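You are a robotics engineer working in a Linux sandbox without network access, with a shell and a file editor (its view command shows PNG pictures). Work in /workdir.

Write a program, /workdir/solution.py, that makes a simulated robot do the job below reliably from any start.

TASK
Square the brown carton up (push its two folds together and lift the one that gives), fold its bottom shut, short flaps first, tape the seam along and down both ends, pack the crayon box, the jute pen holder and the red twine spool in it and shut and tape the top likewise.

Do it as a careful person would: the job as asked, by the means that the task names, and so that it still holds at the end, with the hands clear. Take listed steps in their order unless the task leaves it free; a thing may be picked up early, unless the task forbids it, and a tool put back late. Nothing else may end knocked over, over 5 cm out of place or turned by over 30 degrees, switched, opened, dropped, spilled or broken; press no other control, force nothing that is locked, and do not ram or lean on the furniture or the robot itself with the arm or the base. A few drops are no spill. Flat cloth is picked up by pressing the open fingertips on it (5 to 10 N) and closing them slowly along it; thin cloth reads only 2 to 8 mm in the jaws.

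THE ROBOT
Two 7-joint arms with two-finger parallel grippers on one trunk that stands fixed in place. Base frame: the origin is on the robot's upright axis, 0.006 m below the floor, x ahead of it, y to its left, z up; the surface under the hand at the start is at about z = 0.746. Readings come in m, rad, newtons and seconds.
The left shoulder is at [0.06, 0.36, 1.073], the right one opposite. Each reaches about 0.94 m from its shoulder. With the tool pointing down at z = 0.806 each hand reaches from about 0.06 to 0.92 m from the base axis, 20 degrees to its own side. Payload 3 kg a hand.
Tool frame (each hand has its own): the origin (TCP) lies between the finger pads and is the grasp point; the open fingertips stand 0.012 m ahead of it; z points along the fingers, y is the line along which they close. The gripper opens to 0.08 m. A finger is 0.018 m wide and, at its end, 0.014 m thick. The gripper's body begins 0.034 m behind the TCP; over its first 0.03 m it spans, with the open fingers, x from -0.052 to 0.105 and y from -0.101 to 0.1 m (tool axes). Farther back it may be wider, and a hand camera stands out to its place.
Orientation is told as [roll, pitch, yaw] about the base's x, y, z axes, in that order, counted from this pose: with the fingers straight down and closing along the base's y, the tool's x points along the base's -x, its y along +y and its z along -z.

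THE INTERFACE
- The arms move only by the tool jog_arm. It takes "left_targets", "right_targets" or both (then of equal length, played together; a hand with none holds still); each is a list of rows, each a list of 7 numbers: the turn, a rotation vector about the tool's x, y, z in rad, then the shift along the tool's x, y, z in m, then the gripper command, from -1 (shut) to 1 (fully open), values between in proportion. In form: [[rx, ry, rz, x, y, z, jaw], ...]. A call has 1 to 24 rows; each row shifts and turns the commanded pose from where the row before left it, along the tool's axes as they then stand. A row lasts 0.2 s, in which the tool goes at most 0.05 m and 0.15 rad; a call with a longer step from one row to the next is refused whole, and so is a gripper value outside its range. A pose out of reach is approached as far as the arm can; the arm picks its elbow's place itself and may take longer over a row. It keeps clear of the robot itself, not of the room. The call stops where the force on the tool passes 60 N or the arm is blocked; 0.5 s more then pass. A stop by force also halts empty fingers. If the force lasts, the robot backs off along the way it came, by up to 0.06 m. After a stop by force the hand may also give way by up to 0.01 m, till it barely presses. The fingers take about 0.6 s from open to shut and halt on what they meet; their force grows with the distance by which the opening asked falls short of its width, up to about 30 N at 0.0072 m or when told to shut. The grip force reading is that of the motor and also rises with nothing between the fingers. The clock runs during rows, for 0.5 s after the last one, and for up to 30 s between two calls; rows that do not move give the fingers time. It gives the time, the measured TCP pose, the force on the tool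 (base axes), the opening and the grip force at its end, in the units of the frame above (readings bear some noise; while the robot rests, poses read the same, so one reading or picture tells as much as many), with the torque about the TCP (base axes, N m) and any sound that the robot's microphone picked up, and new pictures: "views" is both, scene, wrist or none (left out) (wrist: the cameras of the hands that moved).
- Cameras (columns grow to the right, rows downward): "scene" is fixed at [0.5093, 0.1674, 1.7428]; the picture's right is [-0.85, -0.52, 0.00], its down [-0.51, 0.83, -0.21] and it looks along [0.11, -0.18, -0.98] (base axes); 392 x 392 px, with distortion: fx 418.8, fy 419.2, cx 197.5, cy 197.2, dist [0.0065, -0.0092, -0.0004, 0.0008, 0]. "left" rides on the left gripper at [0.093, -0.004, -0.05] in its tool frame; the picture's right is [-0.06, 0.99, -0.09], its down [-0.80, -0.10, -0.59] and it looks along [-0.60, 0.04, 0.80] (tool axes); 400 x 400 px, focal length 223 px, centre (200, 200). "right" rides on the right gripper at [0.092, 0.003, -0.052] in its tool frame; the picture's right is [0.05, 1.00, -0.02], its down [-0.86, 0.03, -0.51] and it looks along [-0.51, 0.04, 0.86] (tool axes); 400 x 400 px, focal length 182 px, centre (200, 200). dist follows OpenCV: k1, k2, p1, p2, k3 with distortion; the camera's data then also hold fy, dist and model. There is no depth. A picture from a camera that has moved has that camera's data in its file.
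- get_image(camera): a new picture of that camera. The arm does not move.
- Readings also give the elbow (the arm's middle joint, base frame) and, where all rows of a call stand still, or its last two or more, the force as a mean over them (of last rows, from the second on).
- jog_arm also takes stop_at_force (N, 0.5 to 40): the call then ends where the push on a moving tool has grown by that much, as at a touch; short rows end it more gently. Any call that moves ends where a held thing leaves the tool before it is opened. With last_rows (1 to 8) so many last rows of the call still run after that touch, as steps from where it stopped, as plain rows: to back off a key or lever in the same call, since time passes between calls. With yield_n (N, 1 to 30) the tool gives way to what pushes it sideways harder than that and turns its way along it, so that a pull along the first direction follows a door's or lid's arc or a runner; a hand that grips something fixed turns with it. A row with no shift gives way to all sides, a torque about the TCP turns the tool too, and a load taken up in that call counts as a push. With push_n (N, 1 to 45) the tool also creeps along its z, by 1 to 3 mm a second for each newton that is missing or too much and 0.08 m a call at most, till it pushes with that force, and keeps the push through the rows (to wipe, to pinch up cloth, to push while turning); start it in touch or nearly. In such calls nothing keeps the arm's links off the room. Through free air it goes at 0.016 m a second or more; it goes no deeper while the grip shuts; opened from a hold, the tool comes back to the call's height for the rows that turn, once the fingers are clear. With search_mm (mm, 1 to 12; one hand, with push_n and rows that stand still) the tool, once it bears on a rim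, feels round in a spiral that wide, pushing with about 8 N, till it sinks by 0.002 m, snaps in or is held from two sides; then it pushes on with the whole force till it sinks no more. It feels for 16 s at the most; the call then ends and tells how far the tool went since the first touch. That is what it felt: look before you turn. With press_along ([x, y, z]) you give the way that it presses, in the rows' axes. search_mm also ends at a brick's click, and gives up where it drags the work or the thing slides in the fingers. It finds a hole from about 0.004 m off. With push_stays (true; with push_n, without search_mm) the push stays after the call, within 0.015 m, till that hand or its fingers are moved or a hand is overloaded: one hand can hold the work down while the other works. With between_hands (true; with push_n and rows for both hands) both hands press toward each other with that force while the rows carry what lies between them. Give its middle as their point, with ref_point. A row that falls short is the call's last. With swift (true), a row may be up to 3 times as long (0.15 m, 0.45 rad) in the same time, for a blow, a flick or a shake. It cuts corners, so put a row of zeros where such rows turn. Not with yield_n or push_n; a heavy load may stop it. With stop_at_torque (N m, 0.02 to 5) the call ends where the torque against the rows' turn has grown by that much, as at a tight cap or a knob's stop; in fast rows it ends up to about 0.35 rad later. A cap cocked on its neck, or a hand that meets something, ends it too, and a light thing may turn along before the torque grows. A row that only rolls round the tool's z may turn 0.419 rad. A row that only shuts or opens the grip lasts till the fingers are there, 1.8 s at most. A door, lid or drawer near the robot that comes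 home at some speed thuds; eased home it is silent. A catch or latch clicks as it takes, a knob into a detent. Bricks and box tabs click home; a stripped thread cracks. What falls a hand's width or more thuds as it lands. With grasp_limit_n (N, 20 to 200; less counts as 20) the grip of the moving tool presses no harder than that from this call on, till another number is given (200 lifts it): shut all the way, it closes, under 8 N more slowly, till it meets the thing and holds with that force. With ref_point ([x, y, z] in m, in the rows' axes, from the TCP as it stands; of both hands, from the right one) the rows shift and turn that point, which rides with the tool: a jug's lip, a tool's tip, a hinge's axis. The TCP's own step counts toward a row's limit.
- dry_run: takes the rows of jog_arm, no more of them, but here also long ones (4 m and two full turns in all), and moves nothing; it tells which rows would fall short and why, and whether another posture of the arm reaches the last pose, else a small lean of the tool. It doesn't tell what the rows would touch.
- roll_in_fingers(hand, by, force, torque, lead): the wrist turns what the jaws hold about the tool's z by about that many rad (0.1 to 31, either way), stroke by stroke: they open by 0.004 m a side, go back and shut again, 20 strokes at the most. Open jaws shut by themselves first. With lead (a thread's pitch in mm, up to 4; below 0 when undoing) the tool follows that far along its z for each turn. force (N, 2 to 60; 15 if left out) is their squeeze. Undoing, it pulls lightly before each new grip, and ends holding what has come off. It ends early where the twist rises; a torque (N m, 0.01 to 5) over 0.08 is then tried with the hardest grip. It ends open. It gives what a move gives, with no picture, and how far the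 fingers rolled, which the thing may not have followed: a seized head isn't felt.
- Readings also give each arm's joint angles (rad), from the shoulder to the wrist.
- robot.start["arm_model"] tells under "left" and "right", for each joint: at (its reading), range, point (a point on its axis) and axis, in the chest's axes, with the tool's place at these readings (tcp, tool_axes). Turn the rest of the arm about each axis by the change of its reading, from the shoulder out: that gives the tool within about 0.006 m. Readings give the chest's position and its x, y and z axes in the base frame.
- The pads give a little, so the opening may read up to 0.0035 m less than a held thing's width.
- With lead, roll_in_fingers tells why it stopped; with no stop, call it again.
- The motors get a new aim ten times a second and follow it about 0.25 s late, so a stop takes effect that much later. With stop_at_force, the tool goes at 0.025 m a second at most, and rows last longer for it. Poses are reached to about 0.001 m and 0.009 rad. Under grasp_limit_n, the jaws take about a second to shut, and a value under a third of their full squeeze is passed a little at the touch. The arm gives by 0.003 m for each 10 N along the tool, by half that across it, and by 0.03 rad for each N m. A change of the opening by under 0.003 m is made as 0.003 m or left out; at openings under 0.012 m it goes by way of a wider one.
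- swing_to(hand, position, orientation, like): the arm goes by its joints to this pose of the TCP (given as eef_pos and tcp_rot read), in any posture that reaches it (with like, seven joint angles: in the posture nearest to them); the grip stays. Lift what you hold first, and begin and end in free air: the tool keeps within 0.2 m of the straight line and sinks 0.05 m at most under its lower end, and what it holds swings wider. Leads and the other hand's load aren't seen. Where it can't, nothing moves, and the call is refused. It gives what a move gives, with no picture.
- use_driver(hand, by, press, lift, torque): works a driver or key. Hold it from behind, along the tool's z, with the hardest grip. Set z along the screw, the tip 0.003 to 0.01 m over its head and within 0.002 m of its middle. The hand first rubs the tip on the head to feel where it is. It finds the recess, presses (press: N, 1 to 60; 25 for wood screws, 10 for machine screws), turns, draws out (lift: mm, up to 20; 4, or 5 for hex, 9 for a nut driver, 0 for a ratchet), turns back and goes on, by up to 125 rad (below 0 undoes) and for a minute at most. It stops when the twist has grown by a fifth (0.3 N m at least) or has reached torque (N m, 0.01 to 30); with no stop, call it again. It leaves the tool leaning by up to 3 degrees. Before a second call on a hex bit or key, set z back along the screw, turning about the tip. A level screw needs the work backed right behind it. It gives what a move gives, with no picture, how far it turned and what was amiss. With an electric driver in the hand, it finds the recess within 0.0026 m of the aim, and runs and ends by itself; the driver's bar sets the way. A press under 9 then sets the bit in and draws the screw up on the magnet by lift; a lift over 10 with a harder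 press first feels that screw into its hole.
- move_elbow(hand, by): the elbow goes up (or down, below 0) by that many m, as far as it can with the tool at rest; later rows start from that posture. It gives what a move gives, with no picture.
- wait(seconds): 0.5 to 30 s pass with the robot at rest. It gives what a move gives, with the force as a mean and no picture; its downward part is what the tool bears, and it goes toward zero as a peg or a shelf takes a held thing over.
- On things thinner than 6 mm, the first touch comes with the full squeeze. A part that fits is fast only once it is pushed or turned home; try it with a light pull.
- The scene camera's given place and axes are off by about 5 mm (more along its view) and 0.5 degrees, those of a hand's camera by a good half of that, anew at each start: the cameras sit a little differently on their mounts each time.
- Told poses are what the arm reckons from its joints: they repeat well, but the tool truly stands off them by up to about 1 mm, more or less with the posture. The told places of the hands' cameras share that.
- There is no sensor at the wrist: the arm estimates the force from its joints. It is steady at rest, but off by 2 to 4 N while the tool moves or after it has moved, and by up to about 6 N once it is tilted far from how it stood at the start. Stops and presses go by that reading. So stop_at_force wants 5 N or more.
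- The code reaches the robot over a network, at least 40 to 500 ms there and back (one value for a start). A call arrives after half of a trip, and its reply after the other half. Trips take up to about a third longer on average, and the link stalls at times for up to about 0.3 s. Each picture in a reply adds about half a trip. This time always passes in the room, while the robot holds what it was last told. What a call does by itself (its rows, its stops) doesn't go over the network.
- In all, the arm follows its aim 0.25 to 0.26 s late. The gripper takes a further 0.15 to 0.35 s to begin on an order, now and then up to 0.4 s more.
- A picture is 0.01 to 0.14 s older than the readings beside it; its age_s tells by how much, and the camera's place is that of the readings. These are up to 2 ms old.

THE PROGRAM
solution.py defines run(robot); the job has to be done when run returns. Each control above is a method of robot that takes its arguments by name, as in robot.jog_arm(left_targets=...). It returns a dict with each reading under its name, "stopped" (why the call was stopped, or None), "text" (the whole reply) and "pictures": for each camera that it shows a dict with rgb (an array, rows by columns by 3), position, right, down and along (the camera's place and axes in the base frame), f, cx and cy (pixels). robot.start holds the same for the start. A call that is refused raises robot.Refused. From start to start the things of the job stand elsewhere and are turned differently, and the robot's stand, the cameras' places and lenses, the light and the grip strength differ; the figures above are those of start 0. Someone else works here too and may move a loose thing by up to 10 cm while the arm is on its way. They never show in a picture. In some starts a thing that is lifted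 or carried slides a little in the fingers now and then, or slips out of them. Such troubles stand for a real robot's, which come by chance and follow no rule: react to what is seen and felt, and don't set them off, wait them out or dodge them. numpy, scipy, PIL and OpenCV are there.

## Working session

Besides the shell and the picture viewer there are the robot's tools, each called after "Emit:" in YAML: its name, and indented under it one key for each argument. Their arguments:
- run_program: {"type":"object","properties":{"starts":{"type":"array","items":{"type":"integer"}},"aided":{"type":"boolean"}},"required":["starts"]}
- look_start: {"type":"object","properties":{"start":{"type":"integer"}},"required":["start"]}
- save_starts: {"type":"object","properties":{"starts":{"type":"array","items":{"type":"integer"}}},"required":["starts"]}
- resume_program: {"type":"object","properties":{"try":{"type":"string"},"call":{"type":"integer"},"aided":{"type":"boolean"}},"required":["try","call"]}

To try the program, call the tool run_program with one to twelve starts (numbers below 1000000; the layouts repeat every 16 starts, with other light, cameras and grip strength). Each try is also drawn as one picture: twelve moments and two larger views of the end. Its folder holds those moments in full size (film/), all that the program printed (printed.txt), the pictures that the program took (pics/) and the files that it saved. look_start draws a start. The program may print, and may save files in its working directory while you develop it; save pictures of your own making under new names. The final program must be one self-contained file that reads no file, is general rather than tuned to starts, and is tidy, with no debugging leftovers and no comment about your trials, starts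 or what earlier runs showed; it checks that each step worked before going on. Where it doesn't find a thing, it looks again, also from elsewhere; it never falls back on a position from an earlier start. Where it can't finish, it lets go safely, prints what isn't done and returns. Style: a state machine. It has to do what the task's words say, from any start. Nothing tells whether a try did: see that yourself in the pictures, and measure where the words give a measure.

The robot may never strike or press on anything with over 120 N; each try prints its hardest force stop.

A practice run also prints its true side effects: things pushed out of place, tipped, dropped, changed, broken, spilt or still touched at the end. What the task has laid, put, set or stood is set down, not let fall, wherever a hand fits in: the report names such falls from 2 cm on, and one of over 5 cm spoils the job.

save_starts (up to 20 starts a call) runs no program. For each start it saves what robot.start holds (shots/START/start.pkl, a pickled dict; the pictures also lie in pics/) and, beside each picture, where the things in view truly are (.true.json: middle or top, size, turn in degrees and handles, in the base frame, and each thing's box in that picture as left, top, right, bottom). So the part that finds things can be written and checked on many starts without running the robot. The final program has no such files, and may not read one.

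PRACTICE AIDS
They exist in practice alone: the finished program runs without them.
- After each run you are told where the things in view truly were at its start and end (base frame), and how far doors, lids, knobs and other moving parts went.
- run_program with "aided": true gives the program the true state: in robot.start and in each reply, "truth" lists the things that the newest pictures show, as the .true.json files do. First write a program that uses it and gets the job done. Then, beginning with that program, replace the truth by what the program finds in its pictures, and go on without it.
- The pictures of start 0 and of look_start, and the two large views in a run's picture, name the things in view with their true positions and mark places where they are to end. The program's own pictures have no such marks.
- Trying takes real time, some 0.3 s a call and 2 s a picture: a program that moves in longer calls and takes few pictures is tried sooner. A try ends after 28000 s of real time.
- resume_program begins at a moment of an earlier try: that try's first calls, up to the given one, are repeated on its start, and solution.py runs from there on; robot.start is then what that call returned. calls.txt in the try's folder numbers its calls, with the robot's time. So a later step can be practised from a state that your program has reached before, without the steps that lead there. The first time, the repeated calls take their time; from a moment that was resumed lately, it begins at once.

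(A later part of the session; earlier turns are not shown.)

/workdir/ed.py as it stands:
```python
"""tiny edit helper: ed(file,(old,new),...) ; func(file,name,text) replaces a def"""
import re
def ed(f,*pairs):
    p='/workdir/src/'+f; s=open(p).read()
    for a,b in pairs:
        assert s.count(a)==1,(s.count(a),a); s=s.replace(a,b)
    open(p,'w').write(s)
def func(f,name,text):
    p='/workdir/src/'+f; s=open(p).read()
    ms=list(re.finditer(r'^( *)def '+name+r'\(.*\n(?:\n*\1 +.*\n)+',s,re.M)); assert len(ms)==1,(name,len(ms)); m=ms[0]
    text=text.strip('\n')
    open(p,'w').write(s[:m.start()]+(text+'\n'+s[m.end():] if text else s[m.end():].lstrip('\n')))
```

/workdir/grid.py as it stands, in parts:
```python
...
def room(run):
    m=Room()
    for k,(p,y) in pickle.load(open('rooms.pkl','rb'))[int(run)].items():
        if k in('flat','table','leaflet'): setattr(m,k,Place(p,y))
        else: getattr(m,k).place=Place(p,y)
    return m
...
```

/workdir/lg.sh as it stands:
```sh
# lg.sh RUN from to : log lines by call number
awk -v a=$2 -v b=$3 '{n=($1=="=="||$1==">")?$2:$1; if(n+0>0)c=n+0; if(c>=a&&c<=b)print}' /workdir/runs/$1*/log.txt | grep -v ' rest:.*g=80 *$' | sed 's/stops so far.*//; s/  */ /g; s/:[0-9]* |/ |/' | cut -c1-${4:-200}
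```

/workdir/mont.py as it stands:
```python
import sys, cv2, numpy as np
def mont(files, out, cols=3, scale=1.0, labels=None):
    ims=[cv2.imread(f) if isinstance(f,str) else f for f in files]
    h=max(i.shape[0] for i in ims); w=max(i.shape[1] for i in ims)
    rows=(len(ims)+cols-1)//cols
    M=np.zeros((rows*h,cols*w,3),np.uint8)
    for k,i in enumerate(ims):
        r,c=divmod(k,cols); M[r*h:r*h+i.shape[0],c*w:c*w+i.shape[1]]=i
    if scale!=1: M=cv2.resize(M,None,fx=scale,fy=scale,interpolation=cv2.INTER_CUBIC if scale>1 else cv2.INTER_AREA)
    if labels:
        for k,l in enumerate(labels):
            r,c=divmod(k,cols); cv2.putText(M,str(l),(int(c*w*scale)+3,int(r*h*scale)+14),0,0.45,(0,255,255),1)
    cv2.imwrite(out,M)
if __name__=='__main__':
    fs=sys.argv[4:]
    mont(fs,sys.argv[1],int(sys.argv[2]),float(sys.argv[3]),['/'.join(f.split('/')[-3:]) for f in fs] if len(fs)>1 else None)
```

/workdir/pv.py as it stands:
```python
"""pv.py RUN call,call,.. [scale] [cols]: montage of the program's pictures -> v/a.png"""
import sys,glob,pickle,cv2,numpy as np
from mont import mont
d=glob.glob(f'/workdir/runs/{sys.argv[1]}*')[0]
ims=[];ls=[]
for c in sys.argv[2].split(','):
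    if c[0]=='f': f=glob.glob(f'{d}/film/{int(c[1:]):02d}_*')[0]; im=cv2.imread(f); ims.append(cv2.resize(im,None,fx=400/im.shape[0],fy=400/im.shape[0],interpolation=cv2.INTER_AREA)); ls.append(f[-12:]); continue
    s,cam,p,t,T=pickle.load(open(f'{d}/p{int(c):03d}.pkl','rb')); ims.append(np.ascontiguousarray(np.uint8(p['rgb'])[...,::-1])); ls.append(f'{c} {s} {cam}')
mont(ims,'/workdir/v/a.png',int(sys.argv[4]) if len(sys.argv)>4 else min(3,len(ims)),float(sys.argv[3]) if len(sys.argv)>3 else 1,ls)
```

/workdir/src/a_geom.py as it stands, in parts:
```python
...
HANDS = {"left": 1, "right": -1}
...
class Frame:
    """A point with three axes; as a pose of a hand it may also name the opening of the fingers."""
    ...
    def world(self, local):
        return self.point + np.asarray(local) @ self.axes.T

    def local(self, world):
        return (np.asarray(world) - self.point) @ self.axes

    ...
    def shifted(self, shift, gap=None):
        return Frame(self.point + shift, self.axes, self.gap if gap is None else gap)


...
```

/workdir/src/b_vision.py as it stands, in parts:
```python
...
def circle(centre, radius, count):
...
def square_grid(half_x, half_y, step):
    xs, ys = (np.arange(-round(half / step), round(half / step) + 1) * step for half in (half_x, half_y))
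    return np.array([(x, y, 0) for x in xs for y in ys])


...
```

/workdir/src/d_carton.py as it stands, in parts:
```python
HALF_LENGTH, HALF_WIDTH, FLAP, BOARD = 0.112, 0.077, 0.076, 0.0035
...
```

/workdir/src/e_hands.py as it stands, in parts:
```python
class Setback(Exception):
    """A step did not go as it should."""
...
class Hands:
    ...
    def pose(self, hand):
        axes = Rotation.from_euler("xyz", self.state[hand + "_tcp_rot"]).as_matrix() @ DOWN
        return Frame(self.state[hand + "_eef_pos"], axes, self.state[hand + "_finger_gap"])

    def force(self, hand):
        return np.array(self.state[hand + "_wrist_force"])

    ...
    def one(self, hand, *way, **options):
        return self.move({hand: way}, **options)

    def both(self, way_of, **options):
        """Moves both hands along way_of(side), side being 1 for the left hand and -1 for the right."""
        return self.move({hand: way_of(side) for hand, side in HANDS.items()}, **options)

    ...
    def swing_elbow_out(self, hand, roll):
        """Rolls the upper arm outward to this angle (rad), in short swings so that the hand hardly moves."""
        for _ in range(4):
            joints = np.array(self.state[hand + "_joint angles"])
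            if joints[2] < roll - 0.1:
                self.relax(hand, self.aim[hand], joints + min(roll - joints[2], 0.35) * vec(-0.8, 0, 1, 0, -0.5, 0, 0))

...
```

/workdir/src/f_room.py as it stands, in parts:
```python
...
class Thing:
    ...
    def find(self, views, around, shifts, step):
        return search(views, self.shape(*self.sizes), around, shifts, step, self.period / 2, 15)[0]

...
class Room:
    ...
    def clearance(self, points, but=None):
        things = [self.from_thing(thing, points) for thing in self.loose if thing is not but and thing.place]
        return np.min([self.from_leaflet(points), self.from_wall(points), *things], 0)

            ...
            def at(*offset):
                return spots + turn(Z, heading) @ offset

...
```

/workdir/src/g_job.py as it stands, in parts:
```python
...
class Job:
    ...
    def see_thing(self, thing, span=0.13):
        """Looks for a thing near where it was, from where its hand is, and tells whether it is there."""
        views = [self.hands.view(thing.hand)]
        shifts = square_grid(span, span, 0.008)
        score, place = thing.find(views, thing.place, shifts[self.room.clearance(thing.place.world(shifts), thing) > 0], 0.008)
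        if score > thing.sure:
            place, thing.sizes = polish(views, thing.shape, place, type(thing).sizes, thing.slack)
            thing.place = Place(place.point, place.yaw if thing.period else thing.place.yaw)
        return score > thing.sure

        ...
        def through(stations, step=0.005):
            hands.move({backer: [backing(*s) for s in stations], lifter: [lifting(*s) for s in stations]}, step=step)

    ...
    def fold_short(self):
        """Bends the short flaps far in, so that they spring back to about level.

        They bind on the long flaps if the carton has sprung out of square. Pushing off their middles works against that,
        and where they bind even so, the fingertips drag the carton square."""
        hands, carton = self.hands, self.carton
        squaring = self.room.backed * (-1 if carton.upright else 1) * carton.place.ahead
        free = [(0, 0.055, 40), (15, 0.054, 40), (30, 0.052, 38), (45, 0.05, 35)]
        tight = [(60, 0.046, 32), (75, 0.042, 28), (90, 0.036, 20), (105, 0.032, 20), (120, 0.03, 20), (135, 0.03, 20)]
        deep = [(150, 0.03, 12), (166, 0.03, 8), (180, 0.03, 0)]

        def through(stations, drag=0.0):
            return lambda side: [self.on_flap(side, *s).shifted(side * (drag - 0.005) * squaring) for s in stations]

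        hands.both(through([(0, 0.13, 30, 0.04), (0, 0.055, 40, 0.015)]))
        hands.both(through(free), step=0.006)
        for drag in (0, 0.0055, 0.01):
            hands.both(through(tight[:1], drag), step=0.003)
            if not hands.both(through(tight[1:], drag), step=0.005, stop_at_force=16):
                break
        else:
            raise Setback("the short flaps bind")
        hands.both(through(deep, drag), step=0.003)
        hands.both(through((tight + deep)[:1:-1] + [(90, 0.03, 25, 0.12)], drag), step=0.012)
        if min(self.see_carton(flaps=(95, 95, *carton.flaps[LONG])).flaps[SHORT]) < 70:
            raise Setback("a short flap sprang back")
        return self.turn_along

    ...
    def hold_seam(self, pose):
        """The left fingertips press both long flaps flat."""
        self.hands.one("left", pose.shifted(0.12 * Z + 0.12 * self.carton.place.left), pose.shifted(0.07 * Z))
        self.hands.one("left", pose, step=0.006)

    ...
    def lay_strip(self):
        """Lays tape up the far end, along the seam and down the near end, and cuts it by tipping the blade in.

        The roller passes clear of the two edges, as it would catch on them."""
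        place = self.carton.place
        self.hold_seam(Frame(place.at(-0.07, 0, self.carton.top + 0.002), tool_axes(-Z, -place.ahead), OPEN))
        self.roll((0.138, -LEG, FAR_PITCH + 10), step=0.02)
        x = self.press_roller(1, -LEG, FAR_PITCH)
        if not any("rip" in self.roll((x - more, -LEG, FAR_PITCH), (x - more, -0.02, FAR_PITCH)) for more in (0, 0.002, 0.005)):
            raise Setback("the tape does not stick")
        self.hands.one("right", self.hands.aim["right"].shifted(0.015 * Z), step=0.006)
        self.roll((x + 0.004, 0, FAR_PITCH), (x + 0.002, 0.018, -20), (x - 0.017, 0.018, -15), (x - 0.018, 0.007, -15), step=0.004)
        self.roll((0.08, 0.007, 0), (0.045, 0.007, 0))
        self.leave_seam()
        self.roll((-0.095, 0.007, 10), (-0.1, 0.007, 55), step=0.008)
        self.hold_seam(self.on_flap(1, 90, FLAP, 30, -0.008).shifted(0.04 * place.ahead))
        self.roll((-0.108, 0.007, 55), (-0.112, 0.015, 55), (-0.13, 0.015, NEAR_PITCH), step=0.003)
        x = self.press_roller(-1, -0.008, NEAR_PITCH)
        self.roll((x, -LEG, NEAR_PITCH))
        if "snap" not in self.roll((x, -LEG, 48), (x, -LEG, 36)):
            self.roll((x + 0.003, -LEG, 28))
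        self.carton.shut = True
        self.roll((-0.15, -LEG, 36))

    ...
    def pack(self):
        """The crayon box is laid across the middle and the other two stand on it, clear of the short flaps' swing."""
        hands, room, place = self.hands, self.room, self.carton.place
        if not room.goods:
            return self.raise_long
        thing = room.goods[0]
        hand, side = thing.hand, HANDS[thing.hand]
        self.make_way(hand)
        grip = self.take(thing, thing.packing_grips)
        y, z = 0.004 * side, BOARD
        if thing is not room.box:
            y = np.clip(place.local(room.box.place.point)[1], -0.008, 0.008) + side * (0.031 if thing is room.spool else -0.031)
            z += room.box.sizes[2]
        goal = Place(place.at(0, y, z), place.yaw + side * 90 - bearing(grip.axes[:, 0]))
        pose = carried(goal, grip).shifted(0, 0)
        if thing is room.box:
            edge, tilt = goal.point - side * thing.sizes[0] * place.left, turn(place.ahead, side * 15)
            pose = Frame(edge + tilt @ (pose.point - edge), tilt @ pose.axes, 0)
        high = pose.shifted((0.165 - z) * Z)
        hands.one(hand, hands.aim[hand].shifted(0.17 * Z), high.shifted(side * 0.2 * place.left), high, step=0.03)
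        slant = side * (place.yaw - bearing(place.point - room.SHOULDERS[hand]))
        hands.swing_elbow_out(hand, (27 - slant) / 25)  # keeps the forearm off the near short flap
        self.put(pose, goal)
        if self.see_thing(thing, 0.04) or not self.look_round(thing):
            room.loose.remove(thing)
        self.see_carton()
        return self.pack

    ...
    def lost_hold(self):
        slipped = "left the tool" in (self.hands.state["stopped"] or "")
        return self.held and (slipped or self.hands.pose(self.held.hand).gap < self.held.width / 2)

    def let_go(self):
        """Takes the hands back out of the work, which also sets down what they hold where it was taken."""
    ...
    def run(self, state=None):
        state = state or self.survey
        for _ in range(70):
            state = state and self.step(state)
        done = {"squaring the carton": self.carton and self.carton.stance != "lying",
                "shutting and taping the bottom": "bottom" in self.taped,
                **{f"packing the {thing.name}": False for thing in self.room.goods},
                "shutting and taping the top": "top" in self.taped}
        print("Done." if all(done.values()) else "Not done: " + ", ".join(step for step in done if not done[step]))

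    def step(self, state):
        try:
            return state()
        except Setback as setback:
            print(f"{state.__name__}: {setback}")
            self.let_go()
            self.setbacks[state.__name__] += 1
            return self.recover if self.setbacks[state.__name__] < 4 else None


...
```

```bash
cd /workdir && bash lg.sh 071_start40 258 276 150; echo ...; bash lg.sh 071_start40 343 402 150 | grep -v "polish\|approach\|stand_back"; echo ...; bash lg.sh 071_start40 402 454 150 | grep -v "polish\|approach\|stand_back"
```

```text
 258 spread | l 498,-206,989 F=3,-1,-4 g=60 | r 517,-416,988 F=0,0,1 g=60 BT=-48 FT=-48
 > 263 fitted 0.46 along 506,-311,732/5.6 (0, 0, -48, -48) skew -3 moved -2,0 err 1,1
== 263 pack t=561 BB=90 FB=90 LB=90 RB=90 BT=-48 FT=-48 LW=88 carton:495,-236,786/5/t90 wall:516,-388,786/0
 264 make_way | l 350,269,1080 F=-1,0,-3 g=80 
 266 approach | r 783,-342,976 F=0,0,1 g=72 
 267 approach | r 783,-343,886 F=-1,-1,2 g=72 
 > 268 find crayon box 0.48 752,-341,732/-10.4
 > 268 polish 752,-341,732/-10.3 [49.3 25.4 23.7]
 269 approach | r 785,-346,805 F=1,0,1 g=72 
 > 270 find crayon box 0.36 716,-193,732/-53.4
 > 270 polish 717,-194,732/-53.6 [48.5 25.7 23.8]
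 271 retrace | r 782,-342,885 F=0,0,1 g=72 
 272 retrace | r 783,-343,975 F=-1,0,0 g=72 
 274 approach | r 736,-221,975 F=0,0,1 g=72 
 275 approach | r 737,-221,885 F=-1,0,1 g=72 
 > 276 find crayon box 0.37 752,-336,732/-10.5
 > 276 polish 752,-336,732/-9.6 [49.5 25.1 23.2]
...
 > 344 fitted 0.47 along 507,-311,732/4.6 (0, 0, -51, -48) skew -3 moved 1,0 err 1,1
== 344 pack t=666 BB=90 FB=90 LB=90 RB=90 BT=-48 FT=-48 LW=88
 345 make_way | l 351,269,1080 F=0,-1,-2 g=80 
 > 349 find crayon box 0.45 751,-341,732/-10.3
 > 351 find crayon box 0.37 752,-341,732/-10.5
 352 take | r 787,-347,755 F=-1,1,-1 g=72 
 353 take | r 787,-347,755 F=-1,1,-1 g=50 
 354 pack | r 508,-339,940 F=-1,0,-1 g=50 carton:482,-229,786/8/t90 wall:509,-380,786/0 box:506,-307,919/-85/t15
 359 put | r 509,-338,798 F=1,1,0 g=50 box:507,-307,777/-85/t15
 360 put | r 509,-338,778 F=-1,-1,3 g=50 BT=-50 box:507,-305,759/-86/t11
 361 put | r 509,-338,778 F=-1,0,-1 g=64 box:506,-306,748/-85/t4
 362 put | r 508,-338,977 F=1,-2,-1 g=64 BT=-48
 > 363 find crayon box 0.50 505,-306,735/-84.4
 > 368 fitted 0.47 along 497,-303,732/7.2 (0, 0, -51, -48) skew -3 moved -10,9 err 0,2
== 368 pack t=710 BB=90 FB=90 LB=90 RB=90 BT=-48 FT=-48 LW=88
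 369 make_way | l 350,269,1079 F=-1,-2,-4 g=80 
 > 373 find twine spool 0.58 458,-749,732/-38.5
 > 375 find twine spool 0.55 457,-749,732/-38.5
 376 take | r 456,-749,766 F=-1,-1,0 g=73 
 377 take | r 456,-749,766 F=-1,0,-1 g=50 
 378 pack | r 501,-337,931 F=-1,-1,-2 g=50 spool:501,-337,919/27
 383 put | r 501,-337,812 F=-1,-1,0 g=50 spool:501,-337,799/27
 384 put | r 502,-337,795 e=1,0,5 r=1 F=0,1,0 g=50 row 8 (right hand): changed by as much as was asked; the com spool:502,-338,782/27
 385 put | r 501,-337,794 F=1,0,-1 g=64 spool:498,-338,781/25/t4
 386 put | r 502,-337,995 F=-1,0,0 g=64 
 > 387 find twine spool 0.57 498,-338,759/-22.8
 > 392 fitted 0.46 along 498,-303,732/7.2 (3, 0, -51, -48) skew -3 moved 2,-1 err 2,1
== 392 pack t=750 BB=90 FB=90 LB=90 RB=90 BT=-48 FT=-48 LW=88
 393 make_way | l 350,270,1080 F=0,-2,-2 g=80 
 > 397 find pen holder 0.46 737,-225,732/-38.5
 > 399 find pen holder 0.44 737,-229,732/-38.5
 400 take | r 737,-228,788 F=1,1,2 g=76 
 401 take | r 737,-229,788 F=1,1,2 g=52 
 402 pack | r 737,-229,890 e=242,46,-63 r=16 F=-1,0,2 g=41 row 4 (right hand): the held thing left the tool; the comman holder:738,-225,765/157
!! pack: stopped in row 4 (right hand): the held thing left the tool; the commanded pose is now the measured one
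...
 402 pack | r 737,-229,890 e=242,46,-63 r=16 F=-1,0,2 g=41 row 4 (right hand): the held thing left the tool; the comman holder:738,-225,765/157
!! pack: stopped in row 4 (right hand): the held thing left the tool; the commanded pose is now the measured one
 403 let_go | l 350,270,1080 F=1,-2,-2 g=80 
 404 let_go | r 737,-230,1021 F=1,0,1 g=0 
== 404 recover t=770 BB=90 FB=90 LB=90 RB=90 BT=-48 FT=-48 LW=88
 > 409 fitted 0.47 along 496,-303,732/7.5 (0, 0, -48, -48) skew -3 moved -2,1 err 0,2
== 409 retrieve t=774 BB=90 FB=90 LB=90 RB=90 BT=-48 FT=-48 LW=88
 > 413 find pen holder 0.43 736,-220,732/-38.5
== 413 recover t=779 BB=90 FB=90 LB=90 RB=90 BT=-48 FT=-48 LW=88
 > 418 fitted 0.47 along 496,-303,732/7.4 (0, 0, -51, -48) skew -3 moved 0,-1 err 0,1
== 418 pack t=784 BB=90 FB=90 LB=90 RB=90 BT=-48 FT=-48 LW=88
 419 make_way | l 349,270,1080 F=1,-3,-4 g=80 
 > 423 find pen holder 0.49 738,-227,732/-38.5
 > 425 find pen holder 0.47 738,-230,732/-38.5
 426 take | r 738,-230,792 F=1,0,1 g=73 
 427 take | r 738,-229,792 F=0,0,1 g=52 
 428 pack | r 492,-275,956 F=2,0,-1 g=52 thud, thud carton:425,-122,2/52/t10 box:433,-115,15/-167/t170 spool:361,-164,34/131/t80 holder:491,-271,930/1
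 433 put | r 492,-276,839 F=0,-1,0 g=52 spool:364,-164,34/160/t80 holder:492,-271,812/173
 434 put | r 493,-275,816 F=0,-1,2 g=52 holder:492,-271,790/173
 435 put | r 493,-275,816 F=0,-1,2 g=66 holder:491,-271,765/173
 436 put | r 492,-275,1016 F=0,0,0 g=66 
 > 437 find pen holder 0.43 494,-283,759/-22.6
 > 442 fitted 0.08 along 511,-426,732/53.4 (0, -24, -39, -96) skew -2 moved -1,-123 err 44,-175
 > 447 fitted 0.21 along 384,-309,732/51.8 (87, 90, 6, -39) skew -1 moved -112,9 err -83,-58
 > 452 fitted 0.14 along 514,-178,732/45.9 (-75, 0, -21, -42) skew -5 moved 34,122 err 47,73
!! pack: the carton does not stand as it should
 453 let_go | l 314,-248,1072 F=0,0,0 g=80 
 454 let_go | r 644,-439,1071 F=-1,1,-1 g=80 
!! Not done: shutting and taping the top
== end 454 BB=90 FB=90 LB=90 RB=90 BT=-48 FT=-48 LW=88
```

```bash
cd /workdir
cat > t2.py <<'E'
from ed import *
ed('g_job.py',
('''        tight = [(60, 0.046, 32), (75, 0.042, 28), (90, 0.036, 20), (105, 0.032, 20), (120, 0.03, 20), (135, 0.03, 20)]
        deep = [(150, 0.03, 12), (166, 0.03, 8), (180, 0.03, 0)]
''','''        tight = [(57, 0.047, 33), (69, 0.044, 30), (80, 0.04, 25), (90, 0.036, 20), (105, 0.032, 20), (120, 0.03, 20)]
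        deep = [(135, 0.03, 20), (150, 0.03, 12), (166, 0.03, 8), (180, 0.03, 0)]
'''),
('''        for drag in (0, 0.0055, 0.01):
            hands.both(through(tight[:1], drag), step=0.003)
            if not hands.both(through(tight[1:], drag), step=0.005, stop_at_force=16):
                break
        else:
            raise Setback("the short flaps bind")
''','''        drag = 0
        for station in tight:
            for drag in (drag, 0.0055, 0.01, -0.003, 0.003):
                hands.both(through([station], drag), step=0.003)
                load = np.mean([np.linalg.norm(hands.force(hand)) for hand in HANDS])
                if load < 14:
                    break
            if load > 30:
                raise Setback("the short flaps bind")
'''),
('''        score, place = thing.find(views, thing.place, shifts[self.room.clearance(thing.place.world(shifts), thing) > 0], 0.008)
''','''        near = thing.find(views, thing.place, square_grid(0.016, 0.016, 0.008), 0.008)
        far = thing.find(views, thing.place, shifts[self.room.clearance(thing.place.world(shifts), thing) > 0.015], 0.008)
        score, place = far if far[0] > near[0] + 0.08 * (near[0] > thing.sure) else near
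'''),
('''        high = pose.shifted((0.165 - z) * Z)
        hands.one(hand, hands.aim[hand].shifted(0.17 * Z), high.shifted(side * 0.2 * place.left), high, step=0.03)
''','''        over_flaps = self.carton.top + FLAP + 0.015
        hands.one(hand, hands.aim[hand].shifted(over_flaps * Z), pose.shifted((over_flaps - z) * Z), step=0.03)
'''),
('''        self.hold_seam(Frame(place.at(-0.07,''','''        self.hands.swing_elbow_out("right", 0.65 + 2.7 * place.local(self.room.SHOULDERS["right"])[1])
        self.hold_seam(Frame(place.at(-0.07,'''),
('''            self.let_go()
            self.setbacks[state.__name__] += 1
''','''            self.setbacks[state.__name__] += 0.5 if self.lost_hold() else 1
            self.let_go()
'''),("range(70)","range(100)"))
E
python3 t2.py; python3 pv.py 071_start25 162,163,164 1.25; grep -h "find" runs/071_start25/log.txt | tail -5
```

```text
  > 148 find tape gun 0.63 472,-485,742/60.3
  > 164 find tape gun 0.14 782,-359,742/60.1
  > 175 find tape gun 0.25 726,-226,742/18.4
  > 194 find tape gun 0.40 645,-266,742/-156.0
  > 199 find tape gun 0.23 738,-233,742/22.1
```

View /workdir/v/a.png

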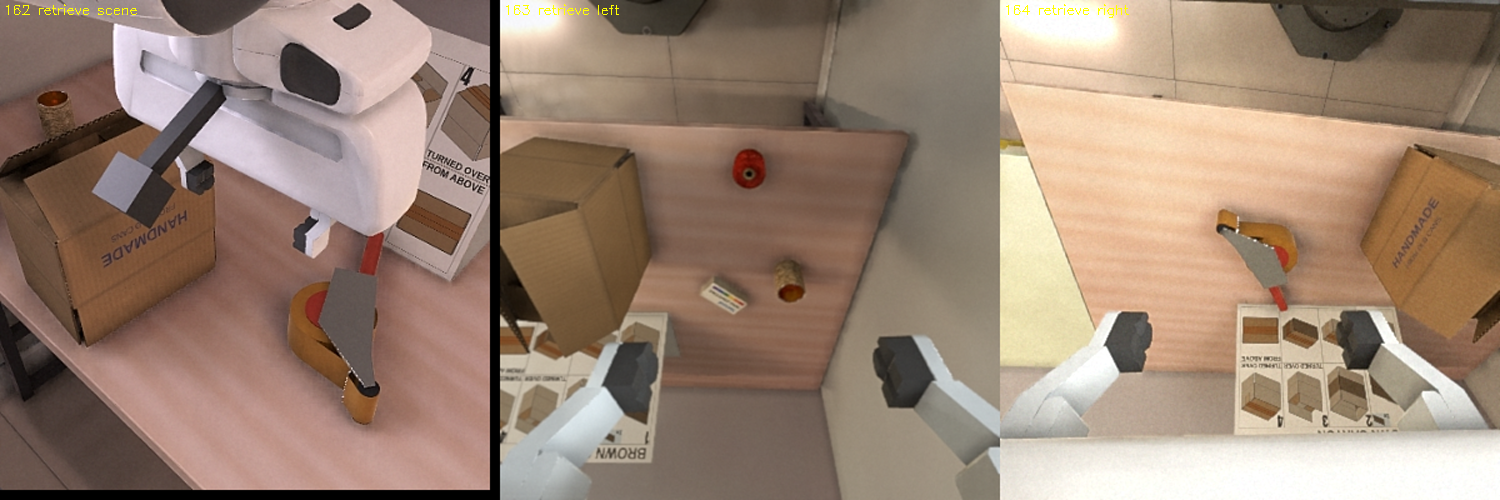

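```bash
cd /workdir && wc -l src/*.py
```

```text
   92 src/a_geom.py
  150 src/b_vision.py
   67 src/c_shapes.py
  111 src/d_carton.py
   83 src/dev.py
  153 src/e_hands.py
  221 src/f_room.py
  656 src/g_job.py
 1533 total
```

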